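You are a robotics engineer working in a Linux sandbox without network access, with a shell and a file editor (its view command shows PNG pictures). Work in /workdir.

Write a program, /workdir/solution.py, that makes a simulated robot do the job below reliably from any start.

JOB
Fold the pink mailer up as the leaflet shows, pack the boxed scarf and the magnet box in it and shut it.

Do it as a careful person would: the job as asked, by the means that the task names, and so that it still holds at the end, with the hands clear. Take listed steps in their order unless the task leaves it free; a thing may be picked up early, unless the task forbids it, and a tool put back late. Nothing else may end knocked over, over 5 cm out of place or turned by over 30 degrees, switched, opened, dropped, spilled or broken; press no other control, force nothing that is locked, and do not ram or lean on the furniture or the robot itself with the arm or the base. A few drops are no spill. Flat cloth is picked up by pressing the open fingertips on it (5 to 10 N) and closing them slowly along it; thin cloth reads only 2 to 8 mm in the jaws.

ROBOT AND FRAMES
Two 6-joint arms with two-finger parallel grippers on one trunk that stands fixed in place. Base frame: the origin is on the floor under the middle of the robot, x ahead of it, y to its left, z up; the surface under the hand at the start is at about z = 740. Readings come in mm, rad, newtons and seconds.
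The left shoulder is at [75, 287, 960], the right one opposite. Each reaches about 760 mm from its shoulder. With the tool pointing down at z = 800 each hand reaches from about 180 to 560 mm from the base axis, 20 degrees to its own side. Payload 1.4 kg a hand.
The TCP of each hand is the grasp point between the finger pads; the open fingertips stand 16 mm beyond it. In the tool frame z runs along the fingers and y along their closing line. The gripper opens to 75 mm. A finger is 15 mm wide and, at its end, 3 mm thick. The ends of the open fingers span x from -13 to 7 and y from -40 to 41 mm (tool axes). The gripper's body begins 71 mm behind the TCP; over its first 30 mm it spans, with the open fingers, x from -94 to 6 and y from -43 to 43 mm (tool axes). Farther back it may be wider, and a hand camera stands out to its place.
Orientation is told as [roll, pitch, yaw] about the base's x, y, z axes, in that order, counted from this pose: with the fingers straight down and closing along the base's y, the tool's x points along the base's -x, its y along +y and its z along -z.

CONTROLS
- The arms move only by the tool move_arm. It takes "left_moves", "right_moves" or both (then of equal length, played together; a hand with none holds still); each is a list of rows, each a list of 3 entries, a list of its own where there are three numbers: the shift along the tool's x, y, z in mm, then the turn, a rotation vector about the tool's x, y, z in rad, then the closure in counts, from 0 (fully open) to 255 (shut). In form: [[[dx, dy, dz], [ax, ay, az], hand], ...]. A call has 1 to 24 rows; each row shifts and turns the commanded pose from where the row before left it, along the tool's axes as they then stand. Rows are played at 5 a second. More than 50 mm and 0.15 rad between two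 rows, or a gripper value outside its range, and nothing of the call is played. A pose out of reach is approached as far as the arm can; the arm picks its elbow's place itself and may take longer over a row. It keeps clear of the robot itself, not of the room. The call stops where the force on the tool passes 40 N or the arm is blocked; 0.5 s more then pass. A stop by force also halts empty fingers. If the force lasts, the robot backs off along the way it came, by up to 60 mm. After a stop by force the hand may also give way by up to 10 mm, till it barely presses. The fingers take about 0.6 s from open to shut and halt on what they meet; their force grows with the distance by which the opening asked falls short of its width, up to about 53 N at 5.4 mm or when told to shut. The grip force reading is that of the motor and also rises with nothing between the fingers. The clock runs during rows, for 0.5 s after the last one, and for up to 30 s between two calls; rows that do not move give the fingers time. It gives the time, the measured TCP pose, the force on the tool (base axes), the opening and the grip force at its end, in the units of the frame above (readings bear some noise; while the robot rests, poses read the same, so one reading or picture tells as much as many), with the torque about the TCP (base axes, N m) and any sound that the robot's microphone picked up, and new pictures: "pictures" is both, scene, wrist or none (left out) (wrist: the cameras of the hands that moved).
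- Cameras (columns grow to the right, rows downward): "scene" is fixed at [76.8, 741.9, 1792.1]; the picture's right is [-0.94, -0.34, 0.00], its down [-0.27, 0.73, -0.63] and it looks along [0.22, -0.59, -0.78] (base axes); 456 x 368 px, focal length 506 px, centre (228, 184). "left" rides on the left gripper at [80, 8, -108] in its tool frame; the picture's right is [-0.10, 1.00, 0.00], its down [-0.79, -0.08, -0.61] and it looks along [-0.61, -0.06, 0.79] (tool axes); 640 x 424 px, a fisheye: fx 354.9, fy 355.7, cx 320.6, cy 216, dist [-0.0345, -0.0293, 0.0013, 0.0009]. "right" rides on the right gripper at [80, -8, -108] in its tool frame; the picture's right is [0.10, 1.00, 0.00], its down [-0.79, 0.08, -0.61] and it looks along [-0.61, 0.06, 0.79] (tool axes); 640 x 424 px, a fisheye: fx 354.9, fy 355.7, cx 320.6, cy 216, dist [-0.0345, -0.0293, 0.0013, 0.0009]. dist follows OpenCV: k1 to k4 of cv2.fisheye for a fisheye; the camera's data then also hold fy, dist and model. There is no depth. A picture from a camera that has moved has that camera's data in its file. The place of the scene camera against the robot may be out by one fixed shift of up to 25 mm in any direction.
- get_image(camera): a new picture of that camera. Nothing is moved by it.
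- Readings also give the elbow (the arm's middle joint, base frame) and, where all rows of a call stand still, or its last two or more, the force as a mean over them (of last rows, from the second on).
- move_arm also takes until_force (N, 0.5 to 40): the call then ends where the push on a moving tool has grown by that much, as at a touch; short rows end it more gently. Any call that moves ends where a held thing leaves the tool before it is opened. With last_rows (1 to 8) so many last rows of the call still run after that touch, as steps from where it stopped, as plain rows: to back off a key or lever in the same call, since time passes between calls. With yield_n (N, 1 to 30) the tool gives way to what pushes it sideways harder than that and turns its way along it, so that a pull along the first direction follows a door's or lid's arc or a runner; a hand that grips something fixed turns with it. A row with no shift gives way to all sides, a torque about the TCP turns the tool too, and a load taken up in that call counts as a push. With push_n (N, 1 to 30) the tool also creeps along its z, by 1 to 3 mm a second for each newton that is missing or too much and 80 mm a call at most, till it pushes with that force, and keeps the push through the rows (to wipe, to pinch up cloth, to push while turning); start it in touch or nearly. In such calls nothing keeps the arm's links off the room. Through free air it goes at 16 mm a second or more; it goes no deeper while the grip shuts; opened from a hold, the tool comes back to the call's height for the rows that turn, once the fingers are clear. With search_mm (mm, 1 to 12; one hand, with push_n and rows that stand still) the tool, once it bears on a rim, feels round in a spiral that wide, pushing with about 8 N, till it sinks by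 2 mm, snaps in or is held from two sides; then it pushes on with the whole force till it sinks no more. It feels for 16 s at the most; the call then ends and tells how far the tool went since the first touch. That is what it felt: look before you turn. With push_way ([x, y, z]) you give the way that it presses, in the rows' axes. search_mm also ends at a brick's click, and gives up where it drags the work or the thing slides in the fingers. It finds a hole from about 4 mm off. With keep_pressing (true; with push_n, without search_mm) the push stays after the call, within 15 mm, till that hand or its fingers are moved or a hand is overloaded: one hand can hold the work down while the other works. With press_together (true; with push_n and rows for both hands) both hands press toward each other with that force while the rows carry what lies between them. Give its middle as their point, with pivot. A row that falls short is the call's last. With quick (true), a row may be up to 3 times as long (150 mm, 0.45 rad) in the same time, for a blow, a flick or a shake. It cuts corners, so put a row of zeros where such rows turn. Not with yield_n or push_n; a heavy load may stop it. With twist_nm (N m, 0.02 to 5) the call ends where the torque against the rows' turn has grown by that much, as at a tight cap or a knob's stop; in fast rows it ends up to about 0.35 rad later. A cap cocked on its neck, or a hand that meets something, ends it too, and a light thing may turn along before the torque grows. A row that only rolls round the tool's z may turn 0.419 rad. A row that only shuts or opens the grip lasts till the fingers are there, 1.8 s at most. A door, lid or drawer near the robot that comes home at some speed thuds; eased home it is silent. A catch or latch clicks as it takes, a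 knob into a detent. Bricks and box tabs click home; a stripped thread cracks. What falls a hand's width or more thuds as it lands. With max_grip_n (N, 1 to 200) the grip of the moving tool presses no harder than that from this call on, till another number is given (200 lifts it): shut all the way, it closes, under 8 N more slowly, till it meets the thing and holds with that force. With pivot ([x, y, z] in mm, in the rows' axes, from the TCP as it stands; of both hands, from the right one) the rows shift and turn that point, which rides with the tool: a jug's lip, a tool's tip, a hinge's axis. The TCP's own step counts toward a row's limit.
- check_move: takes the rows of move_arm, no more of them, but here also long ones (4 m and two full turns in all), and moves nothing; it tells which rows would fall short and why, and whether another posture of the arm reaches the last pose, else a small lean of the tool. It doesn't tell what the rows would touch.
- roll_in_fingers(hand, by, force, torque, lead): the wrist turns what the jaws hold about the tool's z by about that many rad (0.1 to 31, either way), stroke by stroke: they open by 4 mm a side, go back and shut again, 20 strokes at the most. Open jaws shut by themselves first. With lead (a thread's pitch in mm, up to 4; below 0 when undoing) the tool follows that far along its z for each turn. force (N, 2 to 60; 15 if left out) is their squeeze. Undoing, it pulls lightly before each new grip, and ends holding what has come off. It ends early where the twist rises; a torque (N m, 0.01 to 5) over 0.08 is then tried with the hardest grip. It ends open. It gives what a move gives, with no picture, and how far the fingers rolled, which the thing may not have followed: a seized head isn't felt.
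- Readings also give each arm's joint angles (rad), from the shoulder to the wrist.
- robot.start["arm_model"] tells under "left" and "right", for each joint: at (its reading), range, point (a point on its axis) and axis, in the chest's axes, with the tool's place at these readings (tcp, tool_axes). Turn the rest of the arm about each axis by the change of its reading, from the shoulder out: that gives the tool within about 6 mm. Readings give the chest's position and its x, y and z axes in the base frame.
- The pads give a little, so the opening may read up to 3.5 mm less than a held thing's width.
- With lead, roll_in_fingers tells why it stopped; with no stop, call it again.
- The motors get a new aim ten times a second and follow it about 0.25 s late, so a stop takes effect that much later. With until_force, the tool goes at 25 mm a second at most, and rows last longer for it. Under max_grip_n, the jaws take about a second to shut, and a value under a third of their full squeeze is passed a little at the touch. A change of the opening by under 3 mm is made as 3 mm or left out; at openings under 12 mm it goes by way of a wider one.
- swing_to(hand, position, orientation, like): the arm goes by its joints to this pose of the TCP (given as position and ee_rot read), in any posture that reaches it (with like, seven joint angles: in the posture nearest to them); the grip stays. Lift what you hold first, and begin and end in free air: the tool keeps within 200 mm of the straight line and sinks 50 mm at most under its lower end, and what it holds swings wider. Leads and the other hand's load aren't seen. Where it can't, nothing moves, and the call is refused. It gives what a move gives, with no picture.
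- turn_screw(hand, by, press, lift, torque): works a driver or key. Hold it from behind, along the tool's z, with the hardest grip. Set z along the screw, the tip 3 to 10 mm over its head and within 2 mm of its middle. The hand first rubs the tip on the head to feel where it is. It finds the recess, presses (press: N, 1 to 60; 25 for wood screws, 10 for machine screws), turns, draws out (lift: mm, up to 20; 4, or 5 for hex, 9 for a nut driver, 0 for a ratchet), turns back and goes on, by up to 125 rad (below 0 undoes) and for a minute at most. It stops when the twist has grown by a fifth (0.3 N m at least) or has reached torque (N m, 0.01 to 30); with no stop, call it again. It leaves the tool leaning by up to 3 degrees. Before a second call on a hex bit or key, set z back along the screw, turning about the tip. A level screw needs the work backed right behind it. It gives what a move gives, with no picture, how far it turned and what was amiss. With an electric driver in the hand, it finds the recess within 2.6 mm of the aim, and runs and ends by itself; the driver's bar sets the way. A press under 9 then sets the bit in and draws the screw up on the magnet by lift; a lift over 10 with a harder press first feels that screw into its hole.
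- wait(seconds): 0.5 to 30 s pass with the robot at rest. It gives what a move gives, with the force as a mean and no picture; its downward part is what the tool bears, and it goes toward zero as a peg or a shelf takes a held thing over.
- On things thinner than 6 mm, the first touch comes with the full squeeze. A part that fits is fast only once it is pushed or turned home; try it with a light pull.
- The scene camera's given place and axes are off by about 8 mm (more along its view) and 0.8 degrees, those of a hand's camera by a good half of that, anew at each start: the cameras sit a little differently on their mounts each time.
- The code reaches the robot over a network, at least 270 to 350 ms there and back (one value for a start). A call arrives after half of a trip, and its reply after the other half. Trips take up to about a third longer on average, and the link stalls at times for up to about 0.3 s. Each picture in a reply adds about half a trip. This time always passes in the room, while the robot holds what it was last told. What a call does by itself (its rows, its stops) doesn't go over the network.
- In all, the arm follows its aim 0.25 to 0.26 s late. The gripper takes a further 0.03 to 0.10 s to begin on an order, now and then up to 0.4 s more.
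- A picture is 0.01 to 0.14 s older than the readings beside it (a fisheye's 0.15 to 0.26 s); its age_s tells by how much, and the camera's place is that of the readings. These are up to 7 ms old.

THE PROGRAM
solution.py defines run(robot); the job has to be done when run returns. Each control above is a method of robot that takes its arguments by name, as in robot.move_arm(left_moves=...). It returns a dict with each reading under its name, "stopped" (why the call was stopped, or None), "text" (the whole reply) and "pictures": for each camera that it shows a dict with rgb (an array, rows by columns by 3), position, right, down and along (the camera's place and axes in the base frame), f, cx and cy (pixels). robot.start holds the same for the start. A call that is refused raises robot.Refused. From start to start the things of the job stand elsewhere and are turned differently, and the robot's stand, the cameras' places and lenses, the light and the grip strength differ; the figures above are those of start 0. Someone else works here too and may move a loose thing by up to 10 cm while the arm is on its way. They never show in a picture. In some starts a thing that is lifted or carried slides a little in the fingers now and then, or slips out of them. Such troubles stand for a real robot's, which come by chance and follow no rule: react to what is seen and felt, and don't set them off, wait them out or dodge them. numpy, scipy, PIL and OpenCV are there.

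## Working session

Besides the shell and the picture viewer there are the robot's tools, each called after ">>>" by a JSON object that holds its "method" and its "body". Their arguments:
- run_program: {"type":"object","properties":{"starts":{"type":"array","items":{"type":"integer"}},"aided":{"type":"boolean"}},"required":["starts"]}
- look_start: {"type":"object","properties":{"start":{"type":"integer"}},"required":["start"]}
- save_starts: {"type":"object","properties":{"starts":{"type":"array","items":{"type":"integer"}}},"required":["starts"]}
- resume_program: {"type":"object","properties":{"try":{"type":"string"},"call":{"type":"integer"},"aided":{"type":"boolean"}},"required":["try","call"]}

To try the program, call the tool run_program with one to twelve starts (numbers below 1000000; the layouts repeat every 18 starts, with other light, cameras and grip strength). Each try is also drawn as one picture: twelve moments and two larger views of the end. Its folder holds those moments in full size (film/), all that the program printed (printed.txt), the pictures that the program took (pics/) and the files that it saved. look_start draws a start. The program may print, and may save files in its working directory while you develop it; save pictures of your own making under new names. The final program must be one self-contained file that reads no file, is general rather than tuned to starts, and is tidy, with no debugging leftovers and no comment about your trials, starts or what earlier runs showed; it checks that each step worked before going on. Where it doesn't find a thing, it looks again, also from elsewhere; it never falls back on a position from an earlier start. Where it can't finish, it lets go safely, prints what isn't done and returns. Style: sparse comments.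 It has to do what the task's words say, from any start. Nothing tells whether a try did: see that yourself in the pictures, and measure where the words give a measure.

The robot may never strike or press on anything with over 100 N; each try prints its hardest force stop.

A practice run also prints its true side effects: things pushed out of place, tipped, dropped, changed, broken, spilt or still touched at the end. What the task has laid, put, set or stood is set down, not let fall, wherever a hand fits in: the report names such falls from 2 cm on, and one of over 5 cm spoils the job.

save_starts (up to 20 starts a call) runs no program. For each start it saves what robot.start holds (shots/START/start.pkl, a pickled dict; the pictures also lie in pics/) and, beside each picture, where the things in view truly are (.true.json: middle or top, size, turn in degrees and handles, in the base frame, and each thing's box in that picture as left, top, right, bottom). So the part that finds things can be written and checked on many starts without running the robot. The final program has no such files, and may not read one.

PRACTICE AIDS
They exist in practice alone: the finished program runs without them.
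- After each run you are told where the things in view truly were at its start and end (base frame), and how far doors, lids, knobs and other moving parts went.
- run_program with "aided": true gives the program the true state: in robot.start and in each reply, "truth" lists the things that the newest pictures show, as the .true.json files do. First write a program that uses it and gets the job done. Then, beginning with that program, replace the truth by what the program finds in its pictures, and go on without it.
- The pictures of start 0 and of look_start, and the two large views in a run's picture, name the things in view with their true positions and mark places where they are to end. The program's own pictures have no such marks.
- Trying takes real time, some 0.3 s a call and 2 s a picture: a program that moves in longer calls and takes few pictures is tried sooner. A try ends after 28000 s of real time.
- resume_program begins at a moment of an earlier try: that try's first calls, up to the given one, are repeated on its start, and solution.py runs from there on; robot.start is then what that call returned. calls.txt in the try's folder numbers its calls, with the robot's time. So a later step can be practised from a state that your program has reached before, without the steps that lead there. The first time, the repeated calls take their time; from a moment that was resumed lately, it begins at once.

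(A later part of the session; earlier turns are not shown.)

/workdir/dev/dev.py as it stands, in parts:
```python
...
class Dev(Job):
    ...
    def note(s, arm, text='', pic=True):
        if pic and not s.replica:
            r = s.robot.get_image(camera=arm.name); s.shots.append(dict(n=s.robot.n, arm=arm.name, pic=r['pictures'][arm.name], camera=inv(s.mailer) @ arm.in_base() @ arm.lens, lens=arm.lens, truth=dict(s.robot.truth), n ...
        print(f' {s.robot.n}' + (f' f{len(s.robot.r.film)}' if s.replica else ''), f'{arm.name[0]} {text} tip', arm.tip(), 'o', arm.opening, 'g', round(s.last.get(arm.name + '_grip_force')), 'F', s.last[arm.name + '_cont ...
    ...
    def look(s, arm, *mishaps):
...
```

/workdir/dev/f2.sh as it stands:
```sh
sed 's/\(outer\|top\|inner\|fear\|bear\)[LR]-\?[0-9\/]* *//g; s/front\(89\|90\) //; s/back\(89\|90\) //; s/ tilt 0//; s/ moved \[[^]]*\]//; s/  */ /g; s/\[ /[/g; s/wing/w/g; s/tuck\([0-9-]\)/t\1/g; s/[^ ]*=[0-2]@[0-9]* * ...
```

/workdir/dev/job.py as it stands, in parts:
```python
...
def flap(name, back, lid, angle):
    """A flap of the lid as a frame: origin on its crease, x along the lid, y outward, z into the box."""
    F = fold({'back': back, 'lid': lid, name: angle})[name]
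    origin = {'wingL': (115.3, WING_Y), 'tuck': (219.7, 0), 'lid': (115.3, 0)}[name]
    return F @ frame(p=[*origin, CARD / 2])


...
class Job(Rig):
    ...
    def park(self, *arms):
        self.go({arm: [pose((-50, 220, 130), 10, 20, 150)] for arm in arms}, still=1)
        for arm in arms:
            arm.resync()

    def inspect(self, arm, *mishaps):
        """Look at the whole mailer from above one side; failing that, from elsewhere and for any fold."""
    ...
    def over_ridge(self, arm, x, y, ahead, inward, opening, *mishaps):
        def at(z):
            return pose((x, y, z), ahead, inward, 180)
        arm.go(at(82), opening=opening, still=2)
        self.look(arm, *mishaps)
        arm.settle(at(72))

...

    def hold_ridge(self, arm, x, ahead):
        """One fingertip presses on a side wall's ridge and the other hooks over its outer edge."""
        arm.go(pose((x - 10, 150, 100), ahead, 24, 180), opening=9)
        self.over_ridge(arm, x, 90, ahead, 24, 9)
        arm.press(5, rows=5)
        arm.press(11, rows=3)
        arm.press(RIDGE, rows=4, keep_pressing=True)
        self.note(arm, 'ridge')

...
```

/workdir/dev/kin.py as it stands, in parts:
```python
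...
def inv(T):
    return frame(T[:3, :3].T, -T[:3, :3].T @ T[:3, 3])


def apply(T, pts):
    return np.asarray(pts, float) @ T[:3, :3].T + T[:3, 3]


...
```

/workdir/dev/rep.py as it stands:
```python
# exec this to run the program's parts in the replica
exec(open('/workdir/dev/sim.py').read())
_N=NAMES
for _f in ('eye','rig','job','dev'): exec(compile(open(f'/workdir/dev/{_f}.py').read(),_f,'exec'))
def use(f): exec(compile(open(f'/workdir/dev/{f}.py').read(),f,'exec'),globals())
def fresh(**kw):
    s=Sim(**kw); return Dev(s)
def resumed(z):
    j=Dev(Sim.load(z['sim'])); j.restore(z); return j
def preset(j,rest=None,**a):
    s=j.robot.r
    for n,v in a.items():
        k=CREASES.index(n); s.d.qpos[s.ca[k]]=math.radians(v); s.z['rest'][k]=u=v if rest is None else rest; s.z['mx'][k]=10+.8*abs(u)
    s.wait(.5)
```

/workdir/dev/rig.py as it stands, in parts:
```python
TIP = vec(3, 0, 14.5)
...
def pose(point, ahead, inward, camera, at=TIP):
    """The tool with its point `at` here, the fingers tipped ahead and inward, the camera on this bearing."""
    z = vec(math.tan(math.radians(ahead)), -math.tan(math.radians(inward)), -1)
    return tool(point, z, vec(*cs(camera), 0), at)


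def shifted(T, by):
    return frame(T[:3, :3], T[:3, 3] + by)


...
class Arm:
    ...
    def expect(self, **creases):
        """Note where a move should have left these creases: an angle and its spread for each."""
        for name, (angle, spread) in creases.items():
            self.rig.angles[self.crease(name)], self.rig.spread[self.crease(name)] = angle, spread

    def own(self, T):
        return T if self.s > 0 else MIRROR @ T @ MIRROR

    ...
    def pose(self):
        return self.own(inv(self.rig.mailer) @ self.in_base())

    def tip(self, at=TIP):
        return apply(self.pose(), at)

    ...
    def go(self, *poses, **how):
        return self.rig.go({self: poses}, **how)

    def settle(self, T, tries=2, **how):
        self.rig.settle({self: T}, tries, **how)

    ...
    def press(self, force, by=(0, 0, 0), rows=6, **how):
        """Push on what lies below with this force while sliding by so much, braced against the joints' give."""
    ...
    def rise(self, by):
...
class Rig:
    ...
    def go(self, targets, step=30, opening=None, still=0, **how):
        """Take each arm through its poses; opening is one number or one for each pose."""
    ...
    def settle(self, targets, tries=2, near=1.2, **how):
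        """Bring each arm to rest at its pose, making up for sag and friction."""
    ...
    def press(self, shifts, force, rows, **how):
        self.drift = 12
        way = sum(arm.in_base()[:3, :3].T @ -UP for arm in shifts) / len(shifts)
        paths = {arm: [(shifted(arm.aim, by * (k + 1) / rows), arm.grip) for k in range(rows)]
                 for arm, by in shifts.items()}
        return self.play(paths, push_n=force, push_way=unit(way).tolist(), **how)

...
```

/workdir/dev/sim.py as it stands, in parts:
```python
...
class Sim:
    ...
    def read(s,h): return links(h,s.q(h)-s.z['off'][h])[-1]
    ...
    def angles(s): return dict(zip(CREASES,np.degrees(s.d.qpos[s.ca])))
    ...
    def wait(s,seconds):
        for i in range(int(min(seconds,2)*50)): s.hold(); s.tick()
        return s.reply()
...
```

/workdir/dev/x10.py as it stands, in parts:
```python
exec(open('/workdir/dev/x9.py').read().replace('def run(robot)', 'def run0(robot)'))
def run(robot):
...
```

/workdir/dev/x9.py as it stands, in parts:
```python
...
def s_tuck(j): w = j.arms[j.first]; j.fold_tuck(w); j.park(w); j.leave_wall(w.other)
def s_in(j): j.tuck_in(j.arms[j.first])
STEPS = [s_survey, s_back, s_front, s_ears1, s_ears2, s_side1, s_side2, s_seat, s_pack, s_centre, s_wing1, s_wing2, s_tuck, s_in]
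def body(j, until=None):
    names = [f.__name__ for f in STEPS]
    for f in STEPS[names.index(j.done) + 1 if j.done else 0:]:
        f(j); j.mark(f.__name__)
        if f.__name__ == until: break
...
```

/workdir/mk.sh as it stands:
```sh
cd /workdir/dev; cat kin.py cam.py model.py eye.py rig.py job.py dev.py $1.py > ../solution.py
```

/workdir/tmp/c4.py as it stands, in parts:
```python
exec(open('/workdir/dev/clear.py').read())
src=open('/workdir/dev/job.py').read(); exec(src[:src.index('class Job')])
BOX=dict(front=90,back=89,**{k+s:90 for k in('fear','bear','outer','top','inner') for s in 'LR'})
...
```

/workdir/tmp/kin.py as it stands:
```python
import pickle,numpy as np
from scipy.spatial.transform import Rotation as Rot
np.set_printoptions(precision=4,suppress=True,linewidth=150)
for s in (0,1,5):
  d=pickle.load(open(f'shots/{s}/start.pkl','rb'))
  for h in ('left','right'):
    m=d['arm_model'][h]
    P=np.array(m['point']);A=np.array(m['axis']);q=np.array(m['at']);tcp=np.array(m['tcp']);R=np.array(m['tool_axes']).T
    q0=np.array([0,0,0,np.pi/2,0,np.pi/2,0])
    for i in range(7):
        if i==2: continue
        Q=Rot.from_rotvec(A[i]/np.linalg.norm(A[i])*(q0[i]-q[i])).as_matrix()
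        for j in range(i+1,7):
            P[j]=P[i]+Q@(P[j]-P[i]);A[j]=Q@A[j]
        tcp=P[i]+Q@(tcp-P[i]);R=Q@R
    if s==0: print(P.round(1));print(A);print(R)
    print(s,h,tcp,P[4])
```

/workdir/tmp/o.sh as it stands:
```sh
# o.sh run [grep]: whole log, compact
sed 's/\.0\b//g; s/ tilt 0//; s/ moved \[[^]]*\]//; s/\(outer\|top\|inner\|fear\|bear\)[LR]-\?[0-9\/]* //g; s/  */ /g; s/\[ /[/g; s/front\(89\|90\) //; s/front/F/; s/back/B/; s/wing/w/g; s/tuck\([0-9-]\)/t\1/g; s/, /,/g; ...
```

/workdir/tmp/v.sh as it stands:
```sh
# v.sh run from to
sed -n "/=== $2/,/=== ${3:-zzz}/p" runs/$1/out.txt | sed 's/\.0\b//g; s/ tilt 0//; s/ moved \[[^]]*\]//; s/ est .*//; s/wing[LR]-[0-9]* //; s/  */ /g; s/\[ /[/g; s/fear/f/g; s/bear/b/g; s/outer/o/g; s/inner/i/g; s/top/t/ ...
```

View /workdir/tmp/a.png

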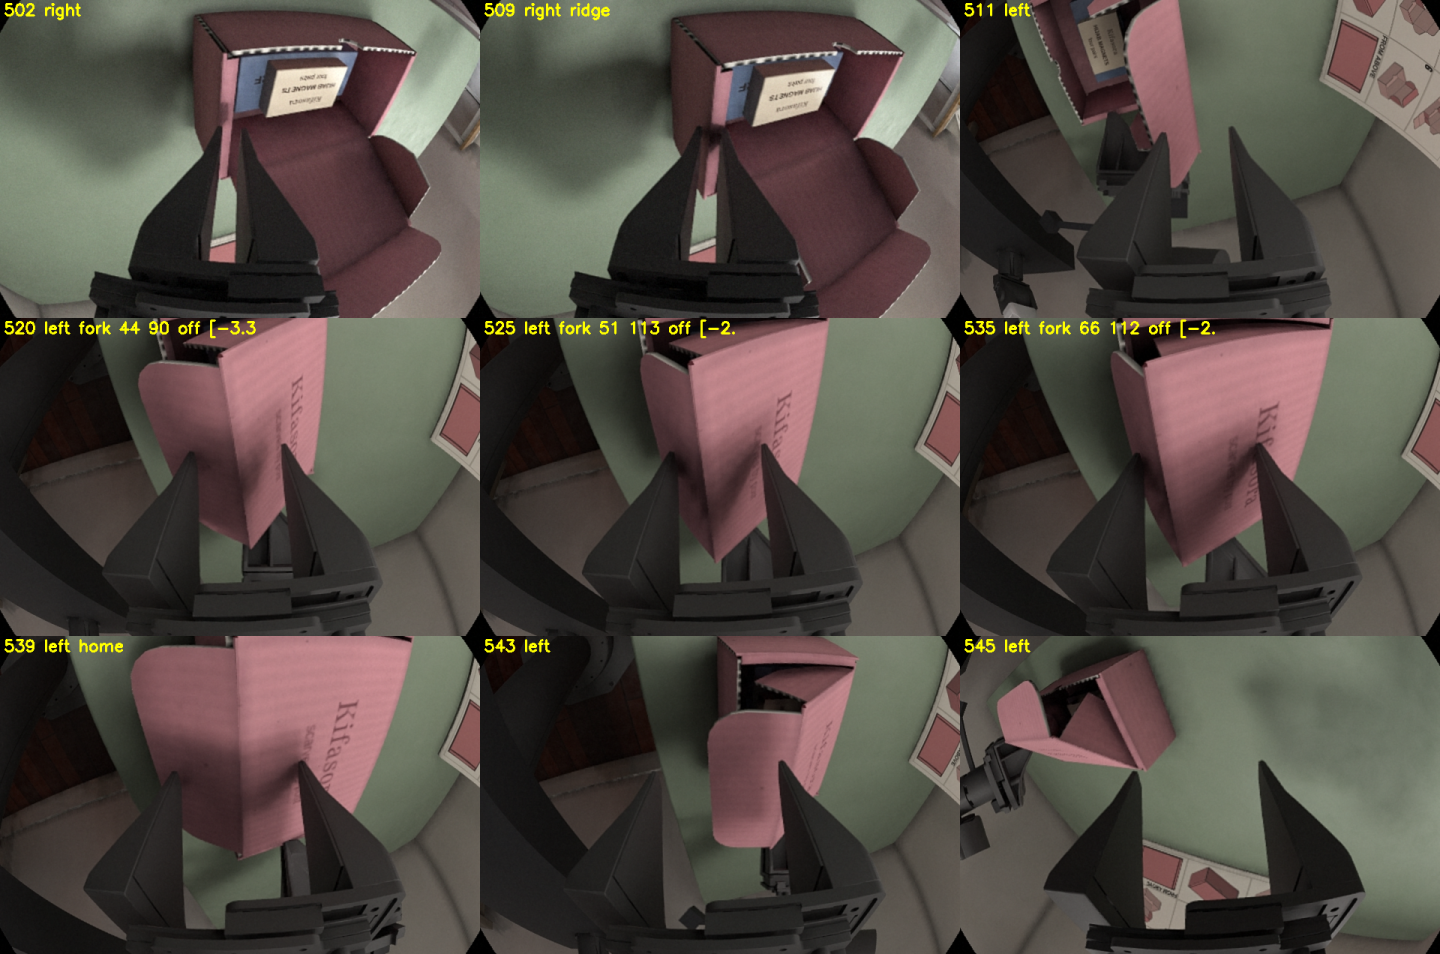

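```bash
cd /workdir && python - <<'E'
s=open('dev/job.py').read()
i=s.index("    def hold_ridge(self"); 
new='''    def hold_ridge(self, arm):
        """Press the box down by the outer edge of a side wall, where the lid and its wing pass clear."""
        arm.go(pose((-18, 150, 100), 16, 24, 180), opening=6)
        self.over_ridge(arm, -8, 89, 16, 24, 6)
        for force in (5, 11, 17):
            arm.press(force, rows=5 if force < 9 else 3)
        arm.press(RIDGE, rows=4, keep_pressing=True)
        self.note(arm, 'ridge')

    def leave_ridge(self, arm):
        arm.rise(20)
        arm.go(shifted(arm.pose(), (-15, 50, 25)))
        self.park(arm)

    def tuck_in(self, arm):
        """The near finger pushes the tuck flap in while the far one brings the lid down."""
        def at(point, side):
            return pose(point, AHEAD, LEAN, 90, TIP + [0, side, 0])

        def fork(lid, tuck, off=(0, 0, 0)):
            """The pose and the opening that put one fingertip on the flap and the other on the lid."""
            P = apply(flap('tuck', 89, lid, tuck), (REACH, FORK_Y, -1.5))
            L = flap('lid', 89, 0, lid)
            opening = np.clip((apply(inv(L), P)[2] + 1.5) / -(L[:3, 2] @ at(P, 0)[:3, 1]), 30, 72)
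            return at(P + off, -opening / 2), opening

        def bring(A, B, off):
            poses, openings = zip(*[fork(*k, off) for k in np.linspace(A, B, 6)])
            arm.go(*poses, opening=openings, step=6)
            if B[0] > 30:
                arm.settle(poses[-1], 2, near=2)
            self.note(arm, f'fork {B[0]:.0f} {B[1]:.0f} off {arm.tip() - apply(poses[-1], TIP)}', B[0] > 50)
        T, opening = fork(self.angles['lid'], self.angles['tuck'], (0, 0, 25))
        arm.go(shifted(T, (0, 130, 25)), shifted(T, (0, 50, 0)), opening=opening, still=2)
        self.look(arm)
        lid, first, off = self.angles['lid'], self.angles['tuck'], np.zeros(3)
        arm.go(T)
        arm.settle(fork(lid, first, (0, 0, 7))[0], 1)
        path = [(lid, first), (lid + 8, 82), (44, 90)] if lid < 30 else [(lid, first), (44, 90)]
        for A, B in zip(path, path[1:]):
            bring(A, B, off)
        bring(path[-1], POISED, off)
        for _ in range(3):
            arm.expect(lid=(POISED[0] + 2, 6), tuck=(POISED[1] - 5, 10))
            before, self.drift = self.mailer, 8
            self.look(arm.other)
            miss = apply(flap('tuck', 89, *POISED), (REACH, FORK_Y, 0)) - \\
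                apply(flap('tuck', 89, self.angles['lid'], self.angles['tuck']), (REACH, FORK_Y, 0))
            if miss[0] < 2.5:
                break
            off = np.clip(off + miss - apply(inv(self.mailer), apply(self.mailer @ inv(before) @ self.mailer, (0, FORK_Y, 0))) + (0, FORK_Y, 0), -10, 10) * (1, 0, 1)
            bring(POISED, POISED, off)
        for A, B in zip([POISED, *TUCK_PATH], TUCK_PATH):
            bring(A, B, off)
        arm.go(*[at((x, y, z), 32) for x, y, z in SHUT], opening=64, step=6, still=1)
        self.note(arm, 'lowered')
        arm.press(10, rows=8)
        self.note(arm, 'home')
        self.robot.wait(seconds=10)
        arm.rise(20)
        arm.go(at((-40, 20, 125), 32), at((-40, 70, 140), 32), still=1)
        arm.expect(lid=(86, 8), tuck=(90, 8), back=(89, 3), front=(89, 3))
        self.inspect(arm, dict(lid=70, tuck=95), dict(lid=48, tuck=55))


LID_X, TUCK_FOLD, RIDGE, AHEAD, LEAN, FORK_Y, REACH, WING_FOLD, WIN = 395, 95, 22, 12, 27, -32, 40, 80, 8
POISED = (49, 114)
TUCK_PATH = [(58, 115), (65, 111)]
SHUT = [(2, -25, 83), (-18, -10, 80), (-32, 0, 70)]
'''
s=s[:i]+new
open('dev/job.py','w').write(s)
s=open('dev/x9.py').read()
s=s.replace("def s_in(j): j.tuck_in(j.arms[j.first])","""def s_in(j):
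    w = j.arms[j.first]; j.hold_ridge(w.other)
    for _ in range(2):
        j.tuck_in(w)
        if j.angles['lid'] > 62: break
    j.park(w); j.leave_ridge(w.other); j.robot.wait(seconds=20); j.inspect(w.other); j.park(w.other)""")
open('dev/x9.py','w').write(s)
E
grep -n "MU" dev/*.py | head -5
time (SAVE=0 SHOW='===|hits|!|fork|look|lowered|home' W=400 python dev/var.py x9 s_tuck s_in ac "MU=(.5,.25)" | sh dev/f2.sh)
```

```text
dev/sim.py:86:        a,qp,ct,eq,t,z=pickle.loads(b); a['mu']=globals().get('MU',a['mu']); s=Sim(**a); s.d.qpos[:]=qp; s.d.ctrl[:]=ct; s.d.eq_active[:len(eq)]=eq; s.d.time=t; s.z=z; s.d.qvel[:]=0; s.tick(); s.start=s.reply(); return s
## MU=(.5,.25)
a 407 l look tip [-11.9 89.2 82.9] lid-9 t52 wL102 wR102 M [397. -4.] 0 
a 415 r look tip [58.3 12.6 229.6] lid-8 t52 wL102 wR102 M [399. -7.] -0 
a 419 f66 r fork -0 82 off [3.2 -2. 5.2] tip [42.1 -34. 184.6] o 42.0 g 0 F [10.8,6.3,7.9] lid-2 t77 wL102 wR102 M [399. -7.] -0
a 423 f93 r fork 44 90 off [-1.1 -1.3 0.3] tip [-23.8 -33.3 118.2] o 48.6 g 1 F [-3.5,1.1,7.7] lid47 t85 wL101 wR102 M [401. -9.] 0
a 427 f108 r fork 49 114 off [-0.5 1.6 -1.3] tip [-13.4 -30.4 98.5] o 47.9 g 2 F [-11.3,-6.4,3.7] lid55 t105 wL101 wR102 M [406. -11.] 2
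a 428 l look tip [-7.9 87.2 63.5] lid55 t105 wL101 wR102 M [406. -11.] 2 
a 431 f121 r fork 49 114 off [1. -1.5 -0.7] tip [-13.1 -33.5 106.7] o 47.8 g 1 F [-6.5,-1.1,-0.2] lid49 t112 wL101 wR102 M [408. -11.] 3
a 432 l look tip [-7.3 87.4 62.7] lid49 t111 wL101 wR102 M [408. -11.] 3 
a 434 f130 r fork 58 115 off [-0.2 -0.6 1.8] tip [-14.3 -32.6 95.1] o 54.6 g 1 F [-3.7,1.1,7.0] lid53 t111 wL101 wR102 M [408. -12.] 3
a 436 f139 r fork 65 111 off [0.2 0.2 1.2] tip [-13.5 -31.8 84. ] o 64.0 g 1 F [-3.3,1.0,6.5] lid57 t109 wL101 wR102 M [409. -12.] 3
a 437 f153 r lowered tip [-49.6 -2. 67.3] o 64.2 g 1 F [8.4,6.0,1.6] back91 lid81 t65 wL101 wR102 M [409. -12.] 3
a 438 f161 r home tip [-50.6 -1.9 60.3] o 64.1 g 0 F [1.0,1.0,14.2] front91 back91 lid86 t56 wL101 wR102 M [408. -12.] 3
a 443 r look tip [-4.8 189.6 117.2] lid49 t60 wL101 wR102 M [408. -12.] 3 
a 445 r look tip [-44.9 23.6 147.8] lid49 t60 wL101 wR102 M [408. -12.] 3 
a 452 f225 r fork 44 90 off [-1.1 -0.5 -0.1] tip [-23.8 -32.5 117.7] o 48.6 g 1 F [-10.5,-5.4,1.3] back88 lid49 t84 wL101 wR102 M [408. -12.] 3
a 456 f240 r fork 49 114 off [-0.8 0.5 -0.7] tip [-13.8 -31.5 99.1] o 47.9 g 2 F [-8.2,-3.4,3.4] back88 lid55 t110 wL101 wR101 M [410. -13.] 4
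a 457 l look tip [-7.2 86.6 64. ] back88 lid55 t110 wL101 wR101 M [410. -13.] 4 
a 461 f256 r fork 49 114 off [1. -0.5 0.2] tip [-8.2 -32.5 109.5] o 47.8 g 2 F [-4.4,-0.8,-2.5] back88 lid49 t112 wL101 wR101 M [412. -13.] 5
a 462 l look tip [-7.1 87.1 63.6] back88 lid49 t111 wL101 wR101 M [413. -13.] 5 
a 465 f268 r fork 58 115 off [-1.5 -1. 0.3] tip [-10.7 -33. 95.4] o 54.6 g 2 F [-4.0,0.8,6.6] back88 lid57 t111 wL101 wR101 M [414. -13.] 6
a 467 f277 r fork 65 111 off [-0.6 0. -0.4] tip [-9.4 -32. 84.3] o 64.0 g 2 F [-4.0,0.4,5.9] back88 lid64 t108 wL101 wR101 M [415. -14.] 6
a 468 f291 r lowered tip [-48. -1.8 66.3] o 64.2 g 0 F [7.8,5.3,1.0] lid83 t95 wL101 wR101 M [415. -14.] 7
a 469 f299 r home tip [-49.2 -0.3 51.9] o 64.1 g 0 F [3.4,2.0,11.0] lid94 t85 wL101 wR101 M [415. -14.] 7
a 474 r look tip [-11.8 189.5 123.2] lid93 t86 wL101 wR101 M [414. -14.] 7 
a 482 l look tip [7.2 180.7 119.9] lid92 t87 wL101 wR101 M [411. -7.] 7 
a === s_in call 484 t 757 lid92 t87 wL101 wR101
a hits l_f0:=29@117 l_f0:=5@84 GAP w2-fing1_2=37@56 r_f0:tuck=6@242 GAP w2-fing-1_2=27@72 GAP rail-fing-1_1=34@91 GAP rail-fing-1_2=14@139 r_f0:lid=15@161 GAP rail-fing1_2=26@110
c 414 l look tip [-12.6 90.8 82.4] lid-10 t54 wL103 wR104 M [393. 0.] 3 
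c 422 r look tip [58.6 11.2 228.1] lid-9 t54 wL103 wR104 M [395. -2.] 3 
c 426 f66 r fork -1 82 off [2.4 -2.1 4.1] tip [43.2 -34.1 184.1] o 42.0 g 0 F [11.0,6.8,7.0] lid-2 t78 wL103 wR103 M [395. -3.] 3
c 430 f94 r fork 44 90 off [-0.7 -1.8 0.8] tip [-23.4 -33.8 118.7] o 48.6 g 1 F [-0.2,4.0,5.7] lid46 t87 wL103 wR103 M [397. -4.] 3
c 432 f103 r fork 49 114 off [-1.2 0.8 0.1] tip [-14.1 -31.2 100. ] o 47.8 g 2 F [-7.3,-2.4,4.8] lid52 t108 wL103 wR103 M [400. -6.] 4
c 433 l look tip [-8. 87.2 63.5] lid53 t108 wL103 wR103 M [400. -6.] 4 
c 435 f113 r fork 49 114 off [0.2 -0.3 0. ] tip [-12.8 -32.3 104.2] o 47.7 g 1 F [-10.0,-4.9,1.9] lid48 t113 wL103 wR103 M [401. -6.] 5
c 436 l look tip [-7.4 87.4 62.7] lid48 t113 wL103 wR103 M [401. -6.] 5 
c 440 f128 r fork 58 115 off [2. 1. 0.7] tip [-11.1 -31. 90.7] o 54.8 g 4 F [-5.7,-4.0,7.2] lid53 t116 wL103 wR103 M [401. -6.] 5
c 444 f143 r fork 65 111 off [2.4 0.1 0.6] tip [-10.1 -31.9 80.3] o 64.1 g 3 F [-0.0,-0.3,8.4] lid58 t115 wL103 wR103 M [401. -6.] 5
c 445 f157 r lowered tip [-63.7 0.8 59. ] o 64.1 g 0 F [7.5,5.2,0.1] lid90 t89 wL103 wR103 M [401. -7.] 5
c 446 f165 r home tip [-62.4 0.4 53.9] o 64.1 g 0 F [3.0,1.9,11.5] lid94 t84 wL103 wR103 M [401. -7.] 5
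c 451 r look tip [-5.7 191.8 120. ] lid93 t85 wL103 wR103 M [401. -7.] 5 
c 459 l look tip [2.3 188.3 119.4] lid93 t86 wL102 wR103 M [399. -3.] 5 
c === s_in call 461 t 720 lid93 t86 wL102 wR103
c hits l_f0:=26@132 GAP w2-fing1_2=33@57 r_f0:tuck=5@129 GAP w2-fing-1_2=23@73 l_f0:=5@150 GAP rail-fing-1_1=33@90 GAP rail-fing-1_2=12@142 r_f0:lid=14@165 GAP rail-fing1_2=24@105
real	1m8.160s
user	1m44.162s
sys	0m0.160s
```

```bash
cd /workdir && python - <<'E'
s=open('dev/job.py').read()
s=s.replace("P = apply(flap('tuck', 89, lid, tuck), (REACH, FORK_Y, -1.5))","P = apply(flap('tuck', 89, lid, tuck), (np.interp(lid, (56, 69), (REACH, 27)), FORK_Y, -1.5))")
old=s[s.index("            before, self.drift = self.mailer, 8"):s.index("            bring(POISED, POISED, off)")]
new='''            self.drift, before = 8, self.mailer @ fork(*POISED)[0]
            self.look(arm.other)
            short = sum(POISED) - self.angles['lid'] - self.angles['tuck']
            if short < 3 and np.linalg.norm((self.mailer @ fork(*POISED)[0] - before)[:3, 3]) < 3:
                break
            off[0] = min(off[0] + max(short, 0) / 4, 6)
'''
s=s.replace(old,new).replace("TUCK_PATH = [(58, 115), (65, 111)]","TUCK_PATH = [(58, 115), (69, 109)]")
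s=s.replace("self.drift, before = 8, self.mailer @ fork(*POISED)[0]","self.drift, before = 8, self.mailer @ arm.own(fork(*POISED)[0])").replace("np.linalg.norm((self.mailer @ fork(*POISED)[0] - before)[:3, 3])","np.linalg.norm((self.mailer @ arm.own(fork(*POISED)[0]) - before)[:3, 3])")
open('dev/job.py','w').write(s)
E
time (SAVE=0 SHOW='===|hits|!|fork [456][^4]|lowered|home' W=400 python dev/var.py x9 s_tuck s_in ac "MU=(.5,.25)" | sh dev/f2.sh)
```

```text
## MU=(.5,.25)
a 427 f108 r fork 49 114 off [-0.5 1.6 -1.3] tip [-13.4 -30.4 98.5] o 47.9 g 2 F [-11.3,-6.4,3.7] lid55 t105 wL101 wR102 M [406. -11.] 2
a 430 f118 r fork 49 114 off [0.4 -1.5 -0.2] tip [-11.9 -33.5 99.7] o 47.8 g 1 F [-11.1,-5.0,3.1] lid51 t116 wL101 wR102 M [408. -11.] 3
a 435 f133 r fork 58 115 off [2.4 -1.8 1.1] tip [-10.9 -33.8 88.5] o 52.4 g 6 F [-4.2,0.0,13.5] back88 lid57 t117 wL101 wR101 M [410. -11.] 3
a 439 f148 r fork 69 109 off [4.2 -1.7 -0.1] tip [-15.7 -33.7 79.9] o 49.7 g 6 F [3.7,4.8,3.2] lid67 t117 wL100 wR100 M [410. -11.] 3
a 440 f161 r lowered tip [-66.9 5.8 57.3] o 64.1 g 0 F [7.6,5.0,0.5] lid91 t87 wL100 wR100 M [410. -11.] 3
a 441 f169 r home tip [-65.9 5.6 54.1] o 64.1 g 0 F [3.6,2.6,11.1] lid94 t85 wL100 wR100 M [410. -11.] 3
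a === s_in call 456 t 715 lid92 t87 wL100 wR100
a hits l_f0:=27@138 l_f0:=6@138 GAP w2-fing1_2=37@56 r_f0:tuck=13@138 GAP w2-fing-1_2=27@72 GAP rail-fing-1_1=34@91 GAP rail-fing-1_2=11@147 r_f0:lid=19@138 GAP rail-fing1_2=22@111
c 432 f103 r fork 49 114 off [-1.2 0.8 0.1] tip [-14.1 -31.2 100. ] o 47.8 g 2 F [-7.3,-2.4,4.8] lid52 t108 wL103 wR103 M [400. -6.] 4
c 435 f112 r fork 49 114 off [-0.4 0.1 -0.4] tip [-12.7 -31.9 99.5] o 47.7 g 1 F [-10.1,-5.1,2.0] lid50 t116 wL103 wR103 M [401. -6.] 5
c 439 f124 r fork 58 115 off [1.7 0.3 0.8] tip [-11.7 -31.7 88.3] o 52.3 g 5 F [-4.0,-1.0,11.1] lid58 t117 wL103 wR103 M [402. -6.] 5
c 443 f139 r fork 69 109 off [3.8 0.5 -0.2] tip [-16.2 -31.5 79.8] o 49.8 g 6 F [3.6,2.6,4.2] lid68 t117 wL102 wR103 M [403. -6.] 5
c 444 f152 r lowered tip [-65.8 2.5 58.8] o 64.1 g 0 F [7.4,5.2,0.2] lid90 t88 wL102 wR103 M [402. -6.] 5
c 445 f160 r home tip [-64.7 2.1 54. ] o 64.1 g 1 F [3.2,2.0,11.2] lid94 t84 wL102 wR103 M [402. -6.] 5
c === s_in call 460 t 718 lid93 t86 wL102 wR103
c hits l_f0:=28@123 GAP w2-fing1_2=33@57 r_f0:tuck=14@126 GAP w2-fing-1_2=23@73 l_f0:=5@130 GAP rail-fing-1_1=33@90 GAP rail-fing-1_2=12@137 r_f0:lid=17@126 GAP rail-fing1_2=22@105
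real	0m43.192s
user	1m19.767s
sys	0m0.127s
```

```bash
cd /workdir && sed -i 's/^POISED = (49, 114)/POISED = (49, 113)/; s/^TUCK_PATH = .*/TUCK_PATH = [(58, 113), (69, 106)]/' dev/job.py && sh mk.sh x9
```

```text
(no output)
```

>>> {"method": "resume_program", "body": {"try": "039_start1", "call": 403, "aided": true}}

```text
start 1: the program ran to its end; ended at 1127 s after 158 calls; force stops 0; side effects: none; picture: runs/042_start1/film.png
truly, at the start (base frame, mm): pink mailer middle [431.0, 20.0, 741.0], turned -90.0 degrees; boxed scarf middle [508.0, 365.0, 749.0], turned -76.0 degrees; pink mailer inside top [435.0, 20.0, 743.0], turned -90.0 degrees; magnet box middle [501.0, -305.0, 748.0], turned -91.0 degrees; pink mailer right front ear middle [348.0, -89.0, 741.0], turned to -0.0 degrees (shut 90.0, open 0.0); pink mailer front wall middle [347.0, 20.0, 741.0], turned to 0.0 degrees (shut 90.0, open 0.0); pink mailer right outer wall middle [431.0, -99.0, 741.0], turned to -0.0 degrees (shut 90.0, open 0.0); pink mailer right wall top middle [431.0, -133.0, 741.0], turned to 0.0 degrees (shut 90.0, open 0.0); pink mailer right inner wall middle [431.0, -166.0, 741.0], turned to 0.0 degrees (shut 90.0, open 0.0); pink mailer left front ear middle [348.0, 129.0, 741.0], turned to -0.0 degrees (shut 90.0, open 0.0); pink mailer right back ear middle [514.0, -88.0, 741.0], turned to 0.0 degrees (shut 90.0, open 0.0); pink mailer back wall middle [516.0, 20.0, 741.0], turned to -0.0 degrees (shut 90.0, open 0.0); pink mailer left outer wall middle [431.0, 139.0, 741.0], turned to -0.0 degrees (shut 90.0, open 0.0); pink mailer left wall top middle [431.0, 173.0, 741.0], turned to 0.0 degrees (shut 90.0, open 0.0); pink mailer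 left inner wall middle [431.0, 206.0, 741.0], turned to 0.0 degrees (shut 90.0, open 0.0); pink mailer left back ear middle [514.0, 129.0, 741.0], turned to 0.0 degrees (shut 90.0, open 0.0)
truly, at the end (base frame, mm): pink mailer right wall top middle [402.0, -78.0, 802.0], turned to 93.0 degrees (shut 90.0, open 0.0); pink mailer left wall top middle [398.0, 93.0, 803.0], turned to 85.5 degrees (shut 90.0, open 0.0); pink mailer right outer wall middle [402.0, -81.0, 772.0], turned to 89.6 degrees (shut 90.0, open 0.0); pink mailer left outer wall middle [397.0, 96.0, 772.0], turned to 89.6 degrees (shut 90.0, open 0.0); pink mailer left inner wall middle [398.0, 89.0, 773.0], turned to 93.8 degrees (shut 90.0, open 0.0); pink mailer right inner wall middle [402.0, -74.0, 772.0], turned to 86.3 degrees (shut 90.0, open 0.0); pink mailer right lid wing middle [403.0, -66.0, 778.0], turned to 99.6 degrees (shut 90.0, open 0.0); pink mailer left lid wing middle [399.0, 80.0, 778.0], turned to 101.3 degrees (shut 90.0, open 0.0); pink mailer lid middle [400.0, 8.0, 800.0], turned to 91.4 degrees (shut 90.0, open 0.0); pink mailer front wall middle [345.0, 6.0, 772.0], turned to 89.4 degrees (shut 90.0, open 0.0); pink mailer tuck flap middle [348.0, 6.0, 771.0], turned to 88.1 degrees (shut 90.0, open 0.0); pink mailer back wall middle [453.0, 9.0, 772.0], turned to 91.0 degrees (shut 90.0, open 0.0)
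truly, parts that move: pink mailer right front ear turns from 90 (shut) to 0 (open) degrees: -0 at the start, -0 to 90.2 on the way, 90.1 at the end; pink mailer front wall turns from 90 (shut) to 0 (open) degrees: 0 at the start, 0 to 89.8 on the way, 89.4 at the end; pink mailer right outer wall turns from 90 (shut) to 0 (open) degrees: -0 at the start, -0 to 90.5 on the way, 89.6 at the end; pink mailer right wall top turns from 90 (shut) to 0 (open) degrees: 0 at the start, 0 to 94.1 on the way, 93 at the end; pink mailer right inner wall turns from 90 (shut) to 0 (open) degrees: 0 at the start, 0 to 87.7 on the way, 86.3 at the end; pink mailer left front ear turns from 90 (shut) to 0 (open) degrees: -0 at the start, -0 to 90 on the way, 89.6 at the end; pink mailer right back ear turns from 90 (shut) to 0 (open) degrees: 0 at the start, 0 to 89.5 on the way, 89.5 at the end; pink mailer back wall turns from 90 (shut) to 0 (open) degrees: -0 at the start, -0 to 91 on the way, 91 at the end
```

```bash
cd /workdir; sh tmp/o.sh 042_start1 | sed -n '/=== s_tuck/,$p' | sed 's/wL10[0-9] wR\(99\|10[0-9]\) //'
```

```text
=== s_tuck call 499 t 991 B90 lid-13 t50
 502 r look 241/264 tip [-10.8 90.8 82.6] B90 lid-13 t50 M [396,8] 2 e[398. 6.] 1
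 510 r ridge tip [-9.6 87.6 62.3] o 6.2 g 0 F [-2.7,-3.7,21.9] B90 lid-13 t50 M [396,8] 2
 512 l look 108/118 tip [69.4 16.7 225. ] B90 lid-13 t50 M [396,8] 2 e[399. 8.] 0
 516 l fork -5 82 off [4.8 -2.8 1.7] tip [52.6 -34.8 183.6] o 42 g 0 F [7.3,-3.6,4.1] B90 lid-3 t77 M [397,9] 2
 520 l fork 44 90 off [-0.9 -1.2 0. ] tip [-23.6 -33.2 117.9] o 48.2 g 0 F [0.7,-0.7,1.1] B91 lid49 t80 M [397,9] 2
 524 l fork 49 113 off [-0.2 -0.3 -0. ] tip [-13.7 -32.3 100.1] o 48.4 g 1 F [-6.6,4.9,2.7] B90 lid54 t109 M [397,10] 2
 525 r look 84/100 tip [-7.9 88. 64. ] B90 lid54 t109 M [397,10] 2 e[399. 11.] 1
 529 l fork 49 113 off [2.2 -2.1 0.3] tip [-11.2 -34.1 100.5] o 48.2 g 1 F [0.1,-2.2,-0.4] B90 lid54 t115 M [398,10] 2
 530 r look 91/104 tip [-8.1 87.9 64.2] B90 lid54 t115 M [398,10] 2 e[400. 11.] 1
 535 l fork 58 113 off [2.1 1.2 0.4] tip [-12.8 -30.8 88.2] o 51.7 g 2 F [-2.9,-0.6,5.7] B90 lid55 t116 M [398,10] 2
 ! 538 stopped in row 3 (left hand): the held thing left the tool
 542 l fork 69 106 off [4.9 0.1 1. ] tip [-16.8 -31.9 81.2] o 48.7 g 3 F [-5.6,3.8,2.3] B90 lid65 t114 M [400,11] 2
 544 l lowered tip [-53. -1.8 65. ] o 64.7 g 1 F [5.3,-3.9,-0.4] B90 lid82 t97 M [400,11] 2
 546 l home tip [-54.7 0.6 50.2] o 64.6 g 0 F [-3.8,2.5,15.3] B90 lid92 t88 M [400,11] 2
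 551 l look 144/157 WRONG lid86/92 tip [0.4 198.4 121.7] B91 lid92 t88 M [401,11] 2 e[400. 9.] 1
 556 r gap 4.7 11.8 RESYNC
 559 r look 150/179 WRONG lid85/91 tip [-1.6 190.3 118.7] B91 lid91 t88 M [400,8] 1 e[400. 5.] 0
=== s_in call 561 t 1127 B91 lid91 t88
```

View /workdir/runs/042_start1/film.png

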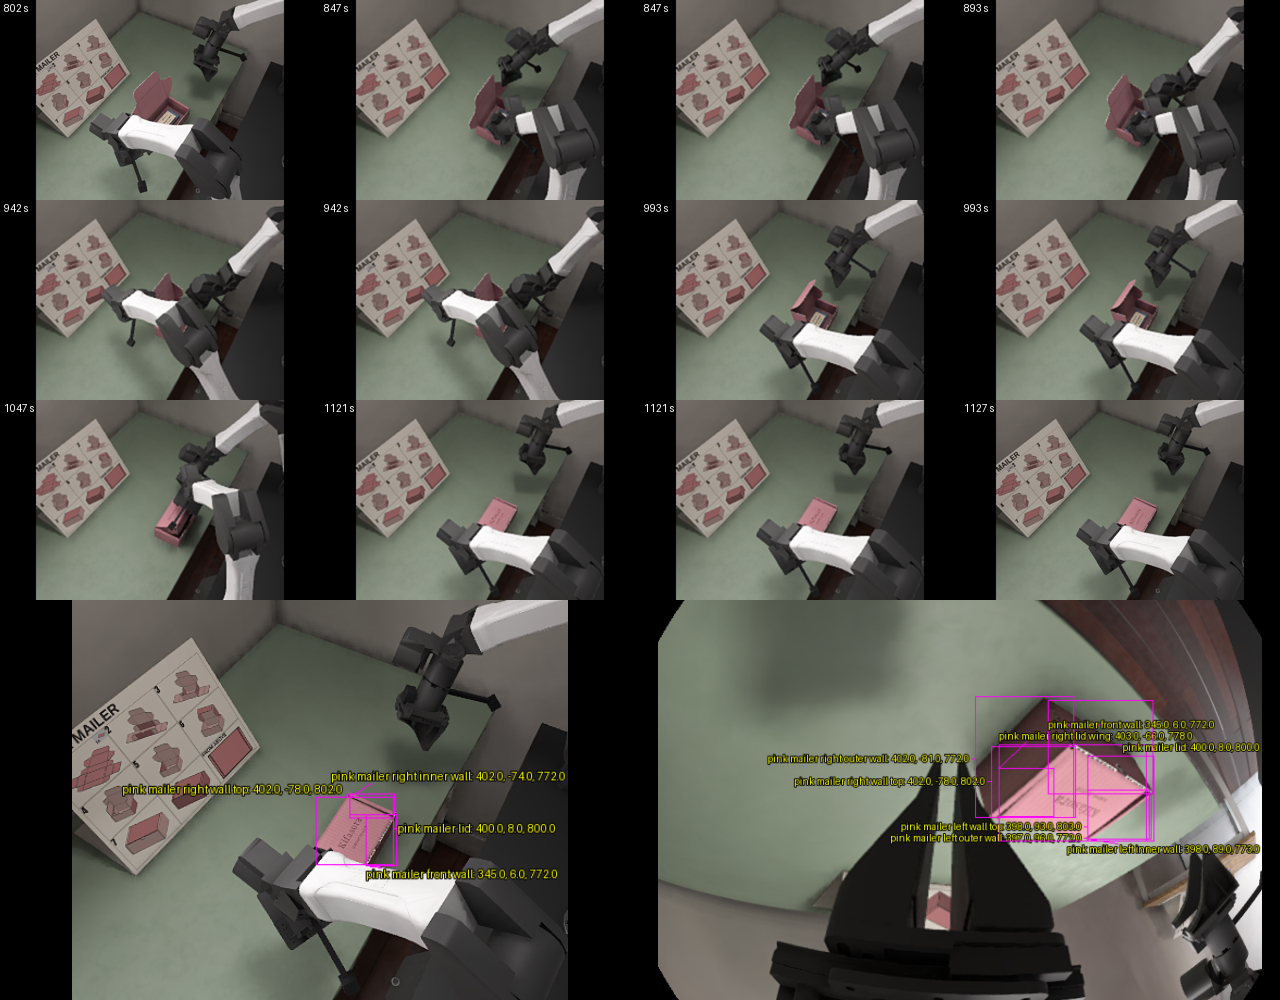

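```bash
cd /workdir && cp dev/job.py tmp/job_042.py && W=175 sh tmp/v.sh 039_start12 s_front | head -60; grep -c . runs/039_start12/out.txt
```

```text
=== s_F call 141 t 285 fR-22 front90 bR-14 B75 bL-6 wingL-16
 143 r look 144/168 WRONG fL-8/-1 tip [-18.6 49.2 21.6] fR-22 F90 bR-14 B75 bL-6 M [403,-29] 1
 149 l look 307/352 tip [4.4 194. 116.8] fR-22 F90 bR-14 B75 bL-6 M [403,-28] 1
 151 l look 134/178 tip [-81.8 151.1 27.7] fR-22 F90 bR-14 B75 bL-6 M [403,-28] 1
 157 l swept tip [-42.7 56.6 21.4] o 0 g 40.6 F [2.3,-1,-1] fR-22 F80 fL171 bR-14 B75 bL-6 M [404,-28] 1
 161 l look 345/405 tip [-1.4 188.8 116.5] fR-22 F78 fL101 bR-14 B75 bL-6 M [404,-28] 1
 163 l nudged tip [43.9 109.3 121.6] o 0 g 40.4 F [8.4,-0.7,-1.1] fR-22 F78 fL101 bR-14 B69 bL-6 M [404,-28] 1
 166 l look 326/376 tip [-8.4 183.8 119.8] fR-22 F78 fL101 bR-14 B69 bL-6 M [404,-28] 1
 168 l nudged tip [44.1 109.2 121.2] o 0 g 40.2 F [7.8,0.1,-0.4] fR-22 F78 fL101 bR-13 B67 bL-6 lid-2 M [405,-28] 1
 171 l look 322/376 tip [-7.7 186.5 120.3] fR-22 F78 fL101 bR-13 B67 bL-6 lid-2 M [405,-27] 1
 173 l nudged tip [45.7 109.2 120.8] o 0 g 40 F [7.4,-1,0.2] fR-22 F78 fL101 bR-12 B66 bL-6 lid-2 M [405,-27] 1
 176 l look 314/359 tip [-6.3 186.1 120. ] fR-22 F78 fL101 bR-12 B66 bL-6 lid-2 M [405,-27] 1
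 178 l nudged tip [44.9 110.7 120.8] o 0 g 40 F [6.5,0.3,-1.4] fR-22 F78 fL101 bR-11 B66 bL-6 lid-2 M [406,-27] 1
 181 l look 318/369 tip [-8.2 186.9 120.4] fR-22 F78 fL101 bR-11 B66 bL-6 lid-2 M [406,-27] 1
 183 l nudged tip [45.9 110.6 120.9] o 0 g 40.7 F [8.8,-0.6,-1] fR-22 F78 fL101 bR-11 B66 bL-6 lid-2 M [406,-27] 1
 186 l look 324/374 tip [-6.3 187.1 119.7] fR-22 F78 fL101 bR-11 B66 bL-6 lid-2 M [406,-27] 1
 188 l nudged tip [45.7 110.6 121.1] o 0 g 40.1 F [8.9,-0.2,-0.2] fR-22 F78 fL101 bR-11 B66 bL-6 lid-2 M [406,-27] 1
 191 l look 324/368 WRONG wingL-10/-16 tip [-8.6 187.2 120. ] fR-22 F78 fL101 bR-11 B66 bL-6 lid-2 M [406,-26] 1
 193 l nudged tip [44.2 111.8 119.6] o 0 g 39.9 F [7.7,-0.8,-0.9] fR-22 F78 fL101 bR-11 B66 bL-6 lid-2 M [407,-26] 1
 196 l look 318/366 WRONG wingL-9/-16 tip [-7.4 187.2 119.3] fR-22 F78 fL101 bR-11 B66 bL-6 lid-2 M [407,-26] 1
 198 l nudged tip [44.6 112.3 119.9] o 0 g 40 F [8.8,-0.3,-1.1] fR-22 F78 fL101 bR-11 B66 bL-6 lid-2 M [407,-26] 1
 201 l look 318/367 WRONG wingL-9/-16 tip [-7. 187.5 120.1] fR-22 F78 fL101 bR-11 B66 bL-6 lid-2 M [407,-26] 1
 203 l nudged tip [43. 111.9 120.4] o 0 g 39.7 F [8.7,-1.1,-2.2] fR-22 F78 fL101 bR-11 B66 bL-6 lid-2 M [407,-26] 1
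 206 l look 324/373 WRONG wingL-9/-16 tip [-7.2 187.9 121.5] fR-22 F78 fL101 bR-11 B66 bL-6 lid-2 M [407,-26] 1
 208 l nudged tip [45. 111.7 121.1] o 0 g 40 F [-0.8,1.1,-2.7] fR-22 F78 fL101 bR-11 B66 bL-6 lid-2 M [408,-26] 1
 211 l look 327/374 WRONG wingL-11/-16 tip [-8. 188.2 119.8] fR-22 F78 fL101 bR-11 B66 bL-6 lid-2 M [408,-26] 1
 213 l nudged tip [43.7 111.5 121.5] o 0 g 39.6 F [7.2,-0.1,0.6] fR-22 F78 fL101 bR-11 B66 bL-6 lid-2 M [408,-25] 1
TraceB (most recent call last):
 File "solution.py",line 1622,in harness
 try: job = cls(robot); body(job)
 ~~~~^^^^^
 File "solution.py",line 1654,in body
 f(j); j.mark(f.__name__)
 ~^^^
 File "solution.py",line 1633,in s_ears1
 def s_ears1(j): w = j.arms[j.first]; j.hold_floor(w.other); j.fold_ears(w); j.park(w); j.unhold(w.other)
 ~~~~~~~~~~~^^^
 File "solution.py",line 1148,in fold_ears
 raise Trouble('the ears would not stay folded in')
<run_path>.Trouble: the ears would not stay folded in
86
```

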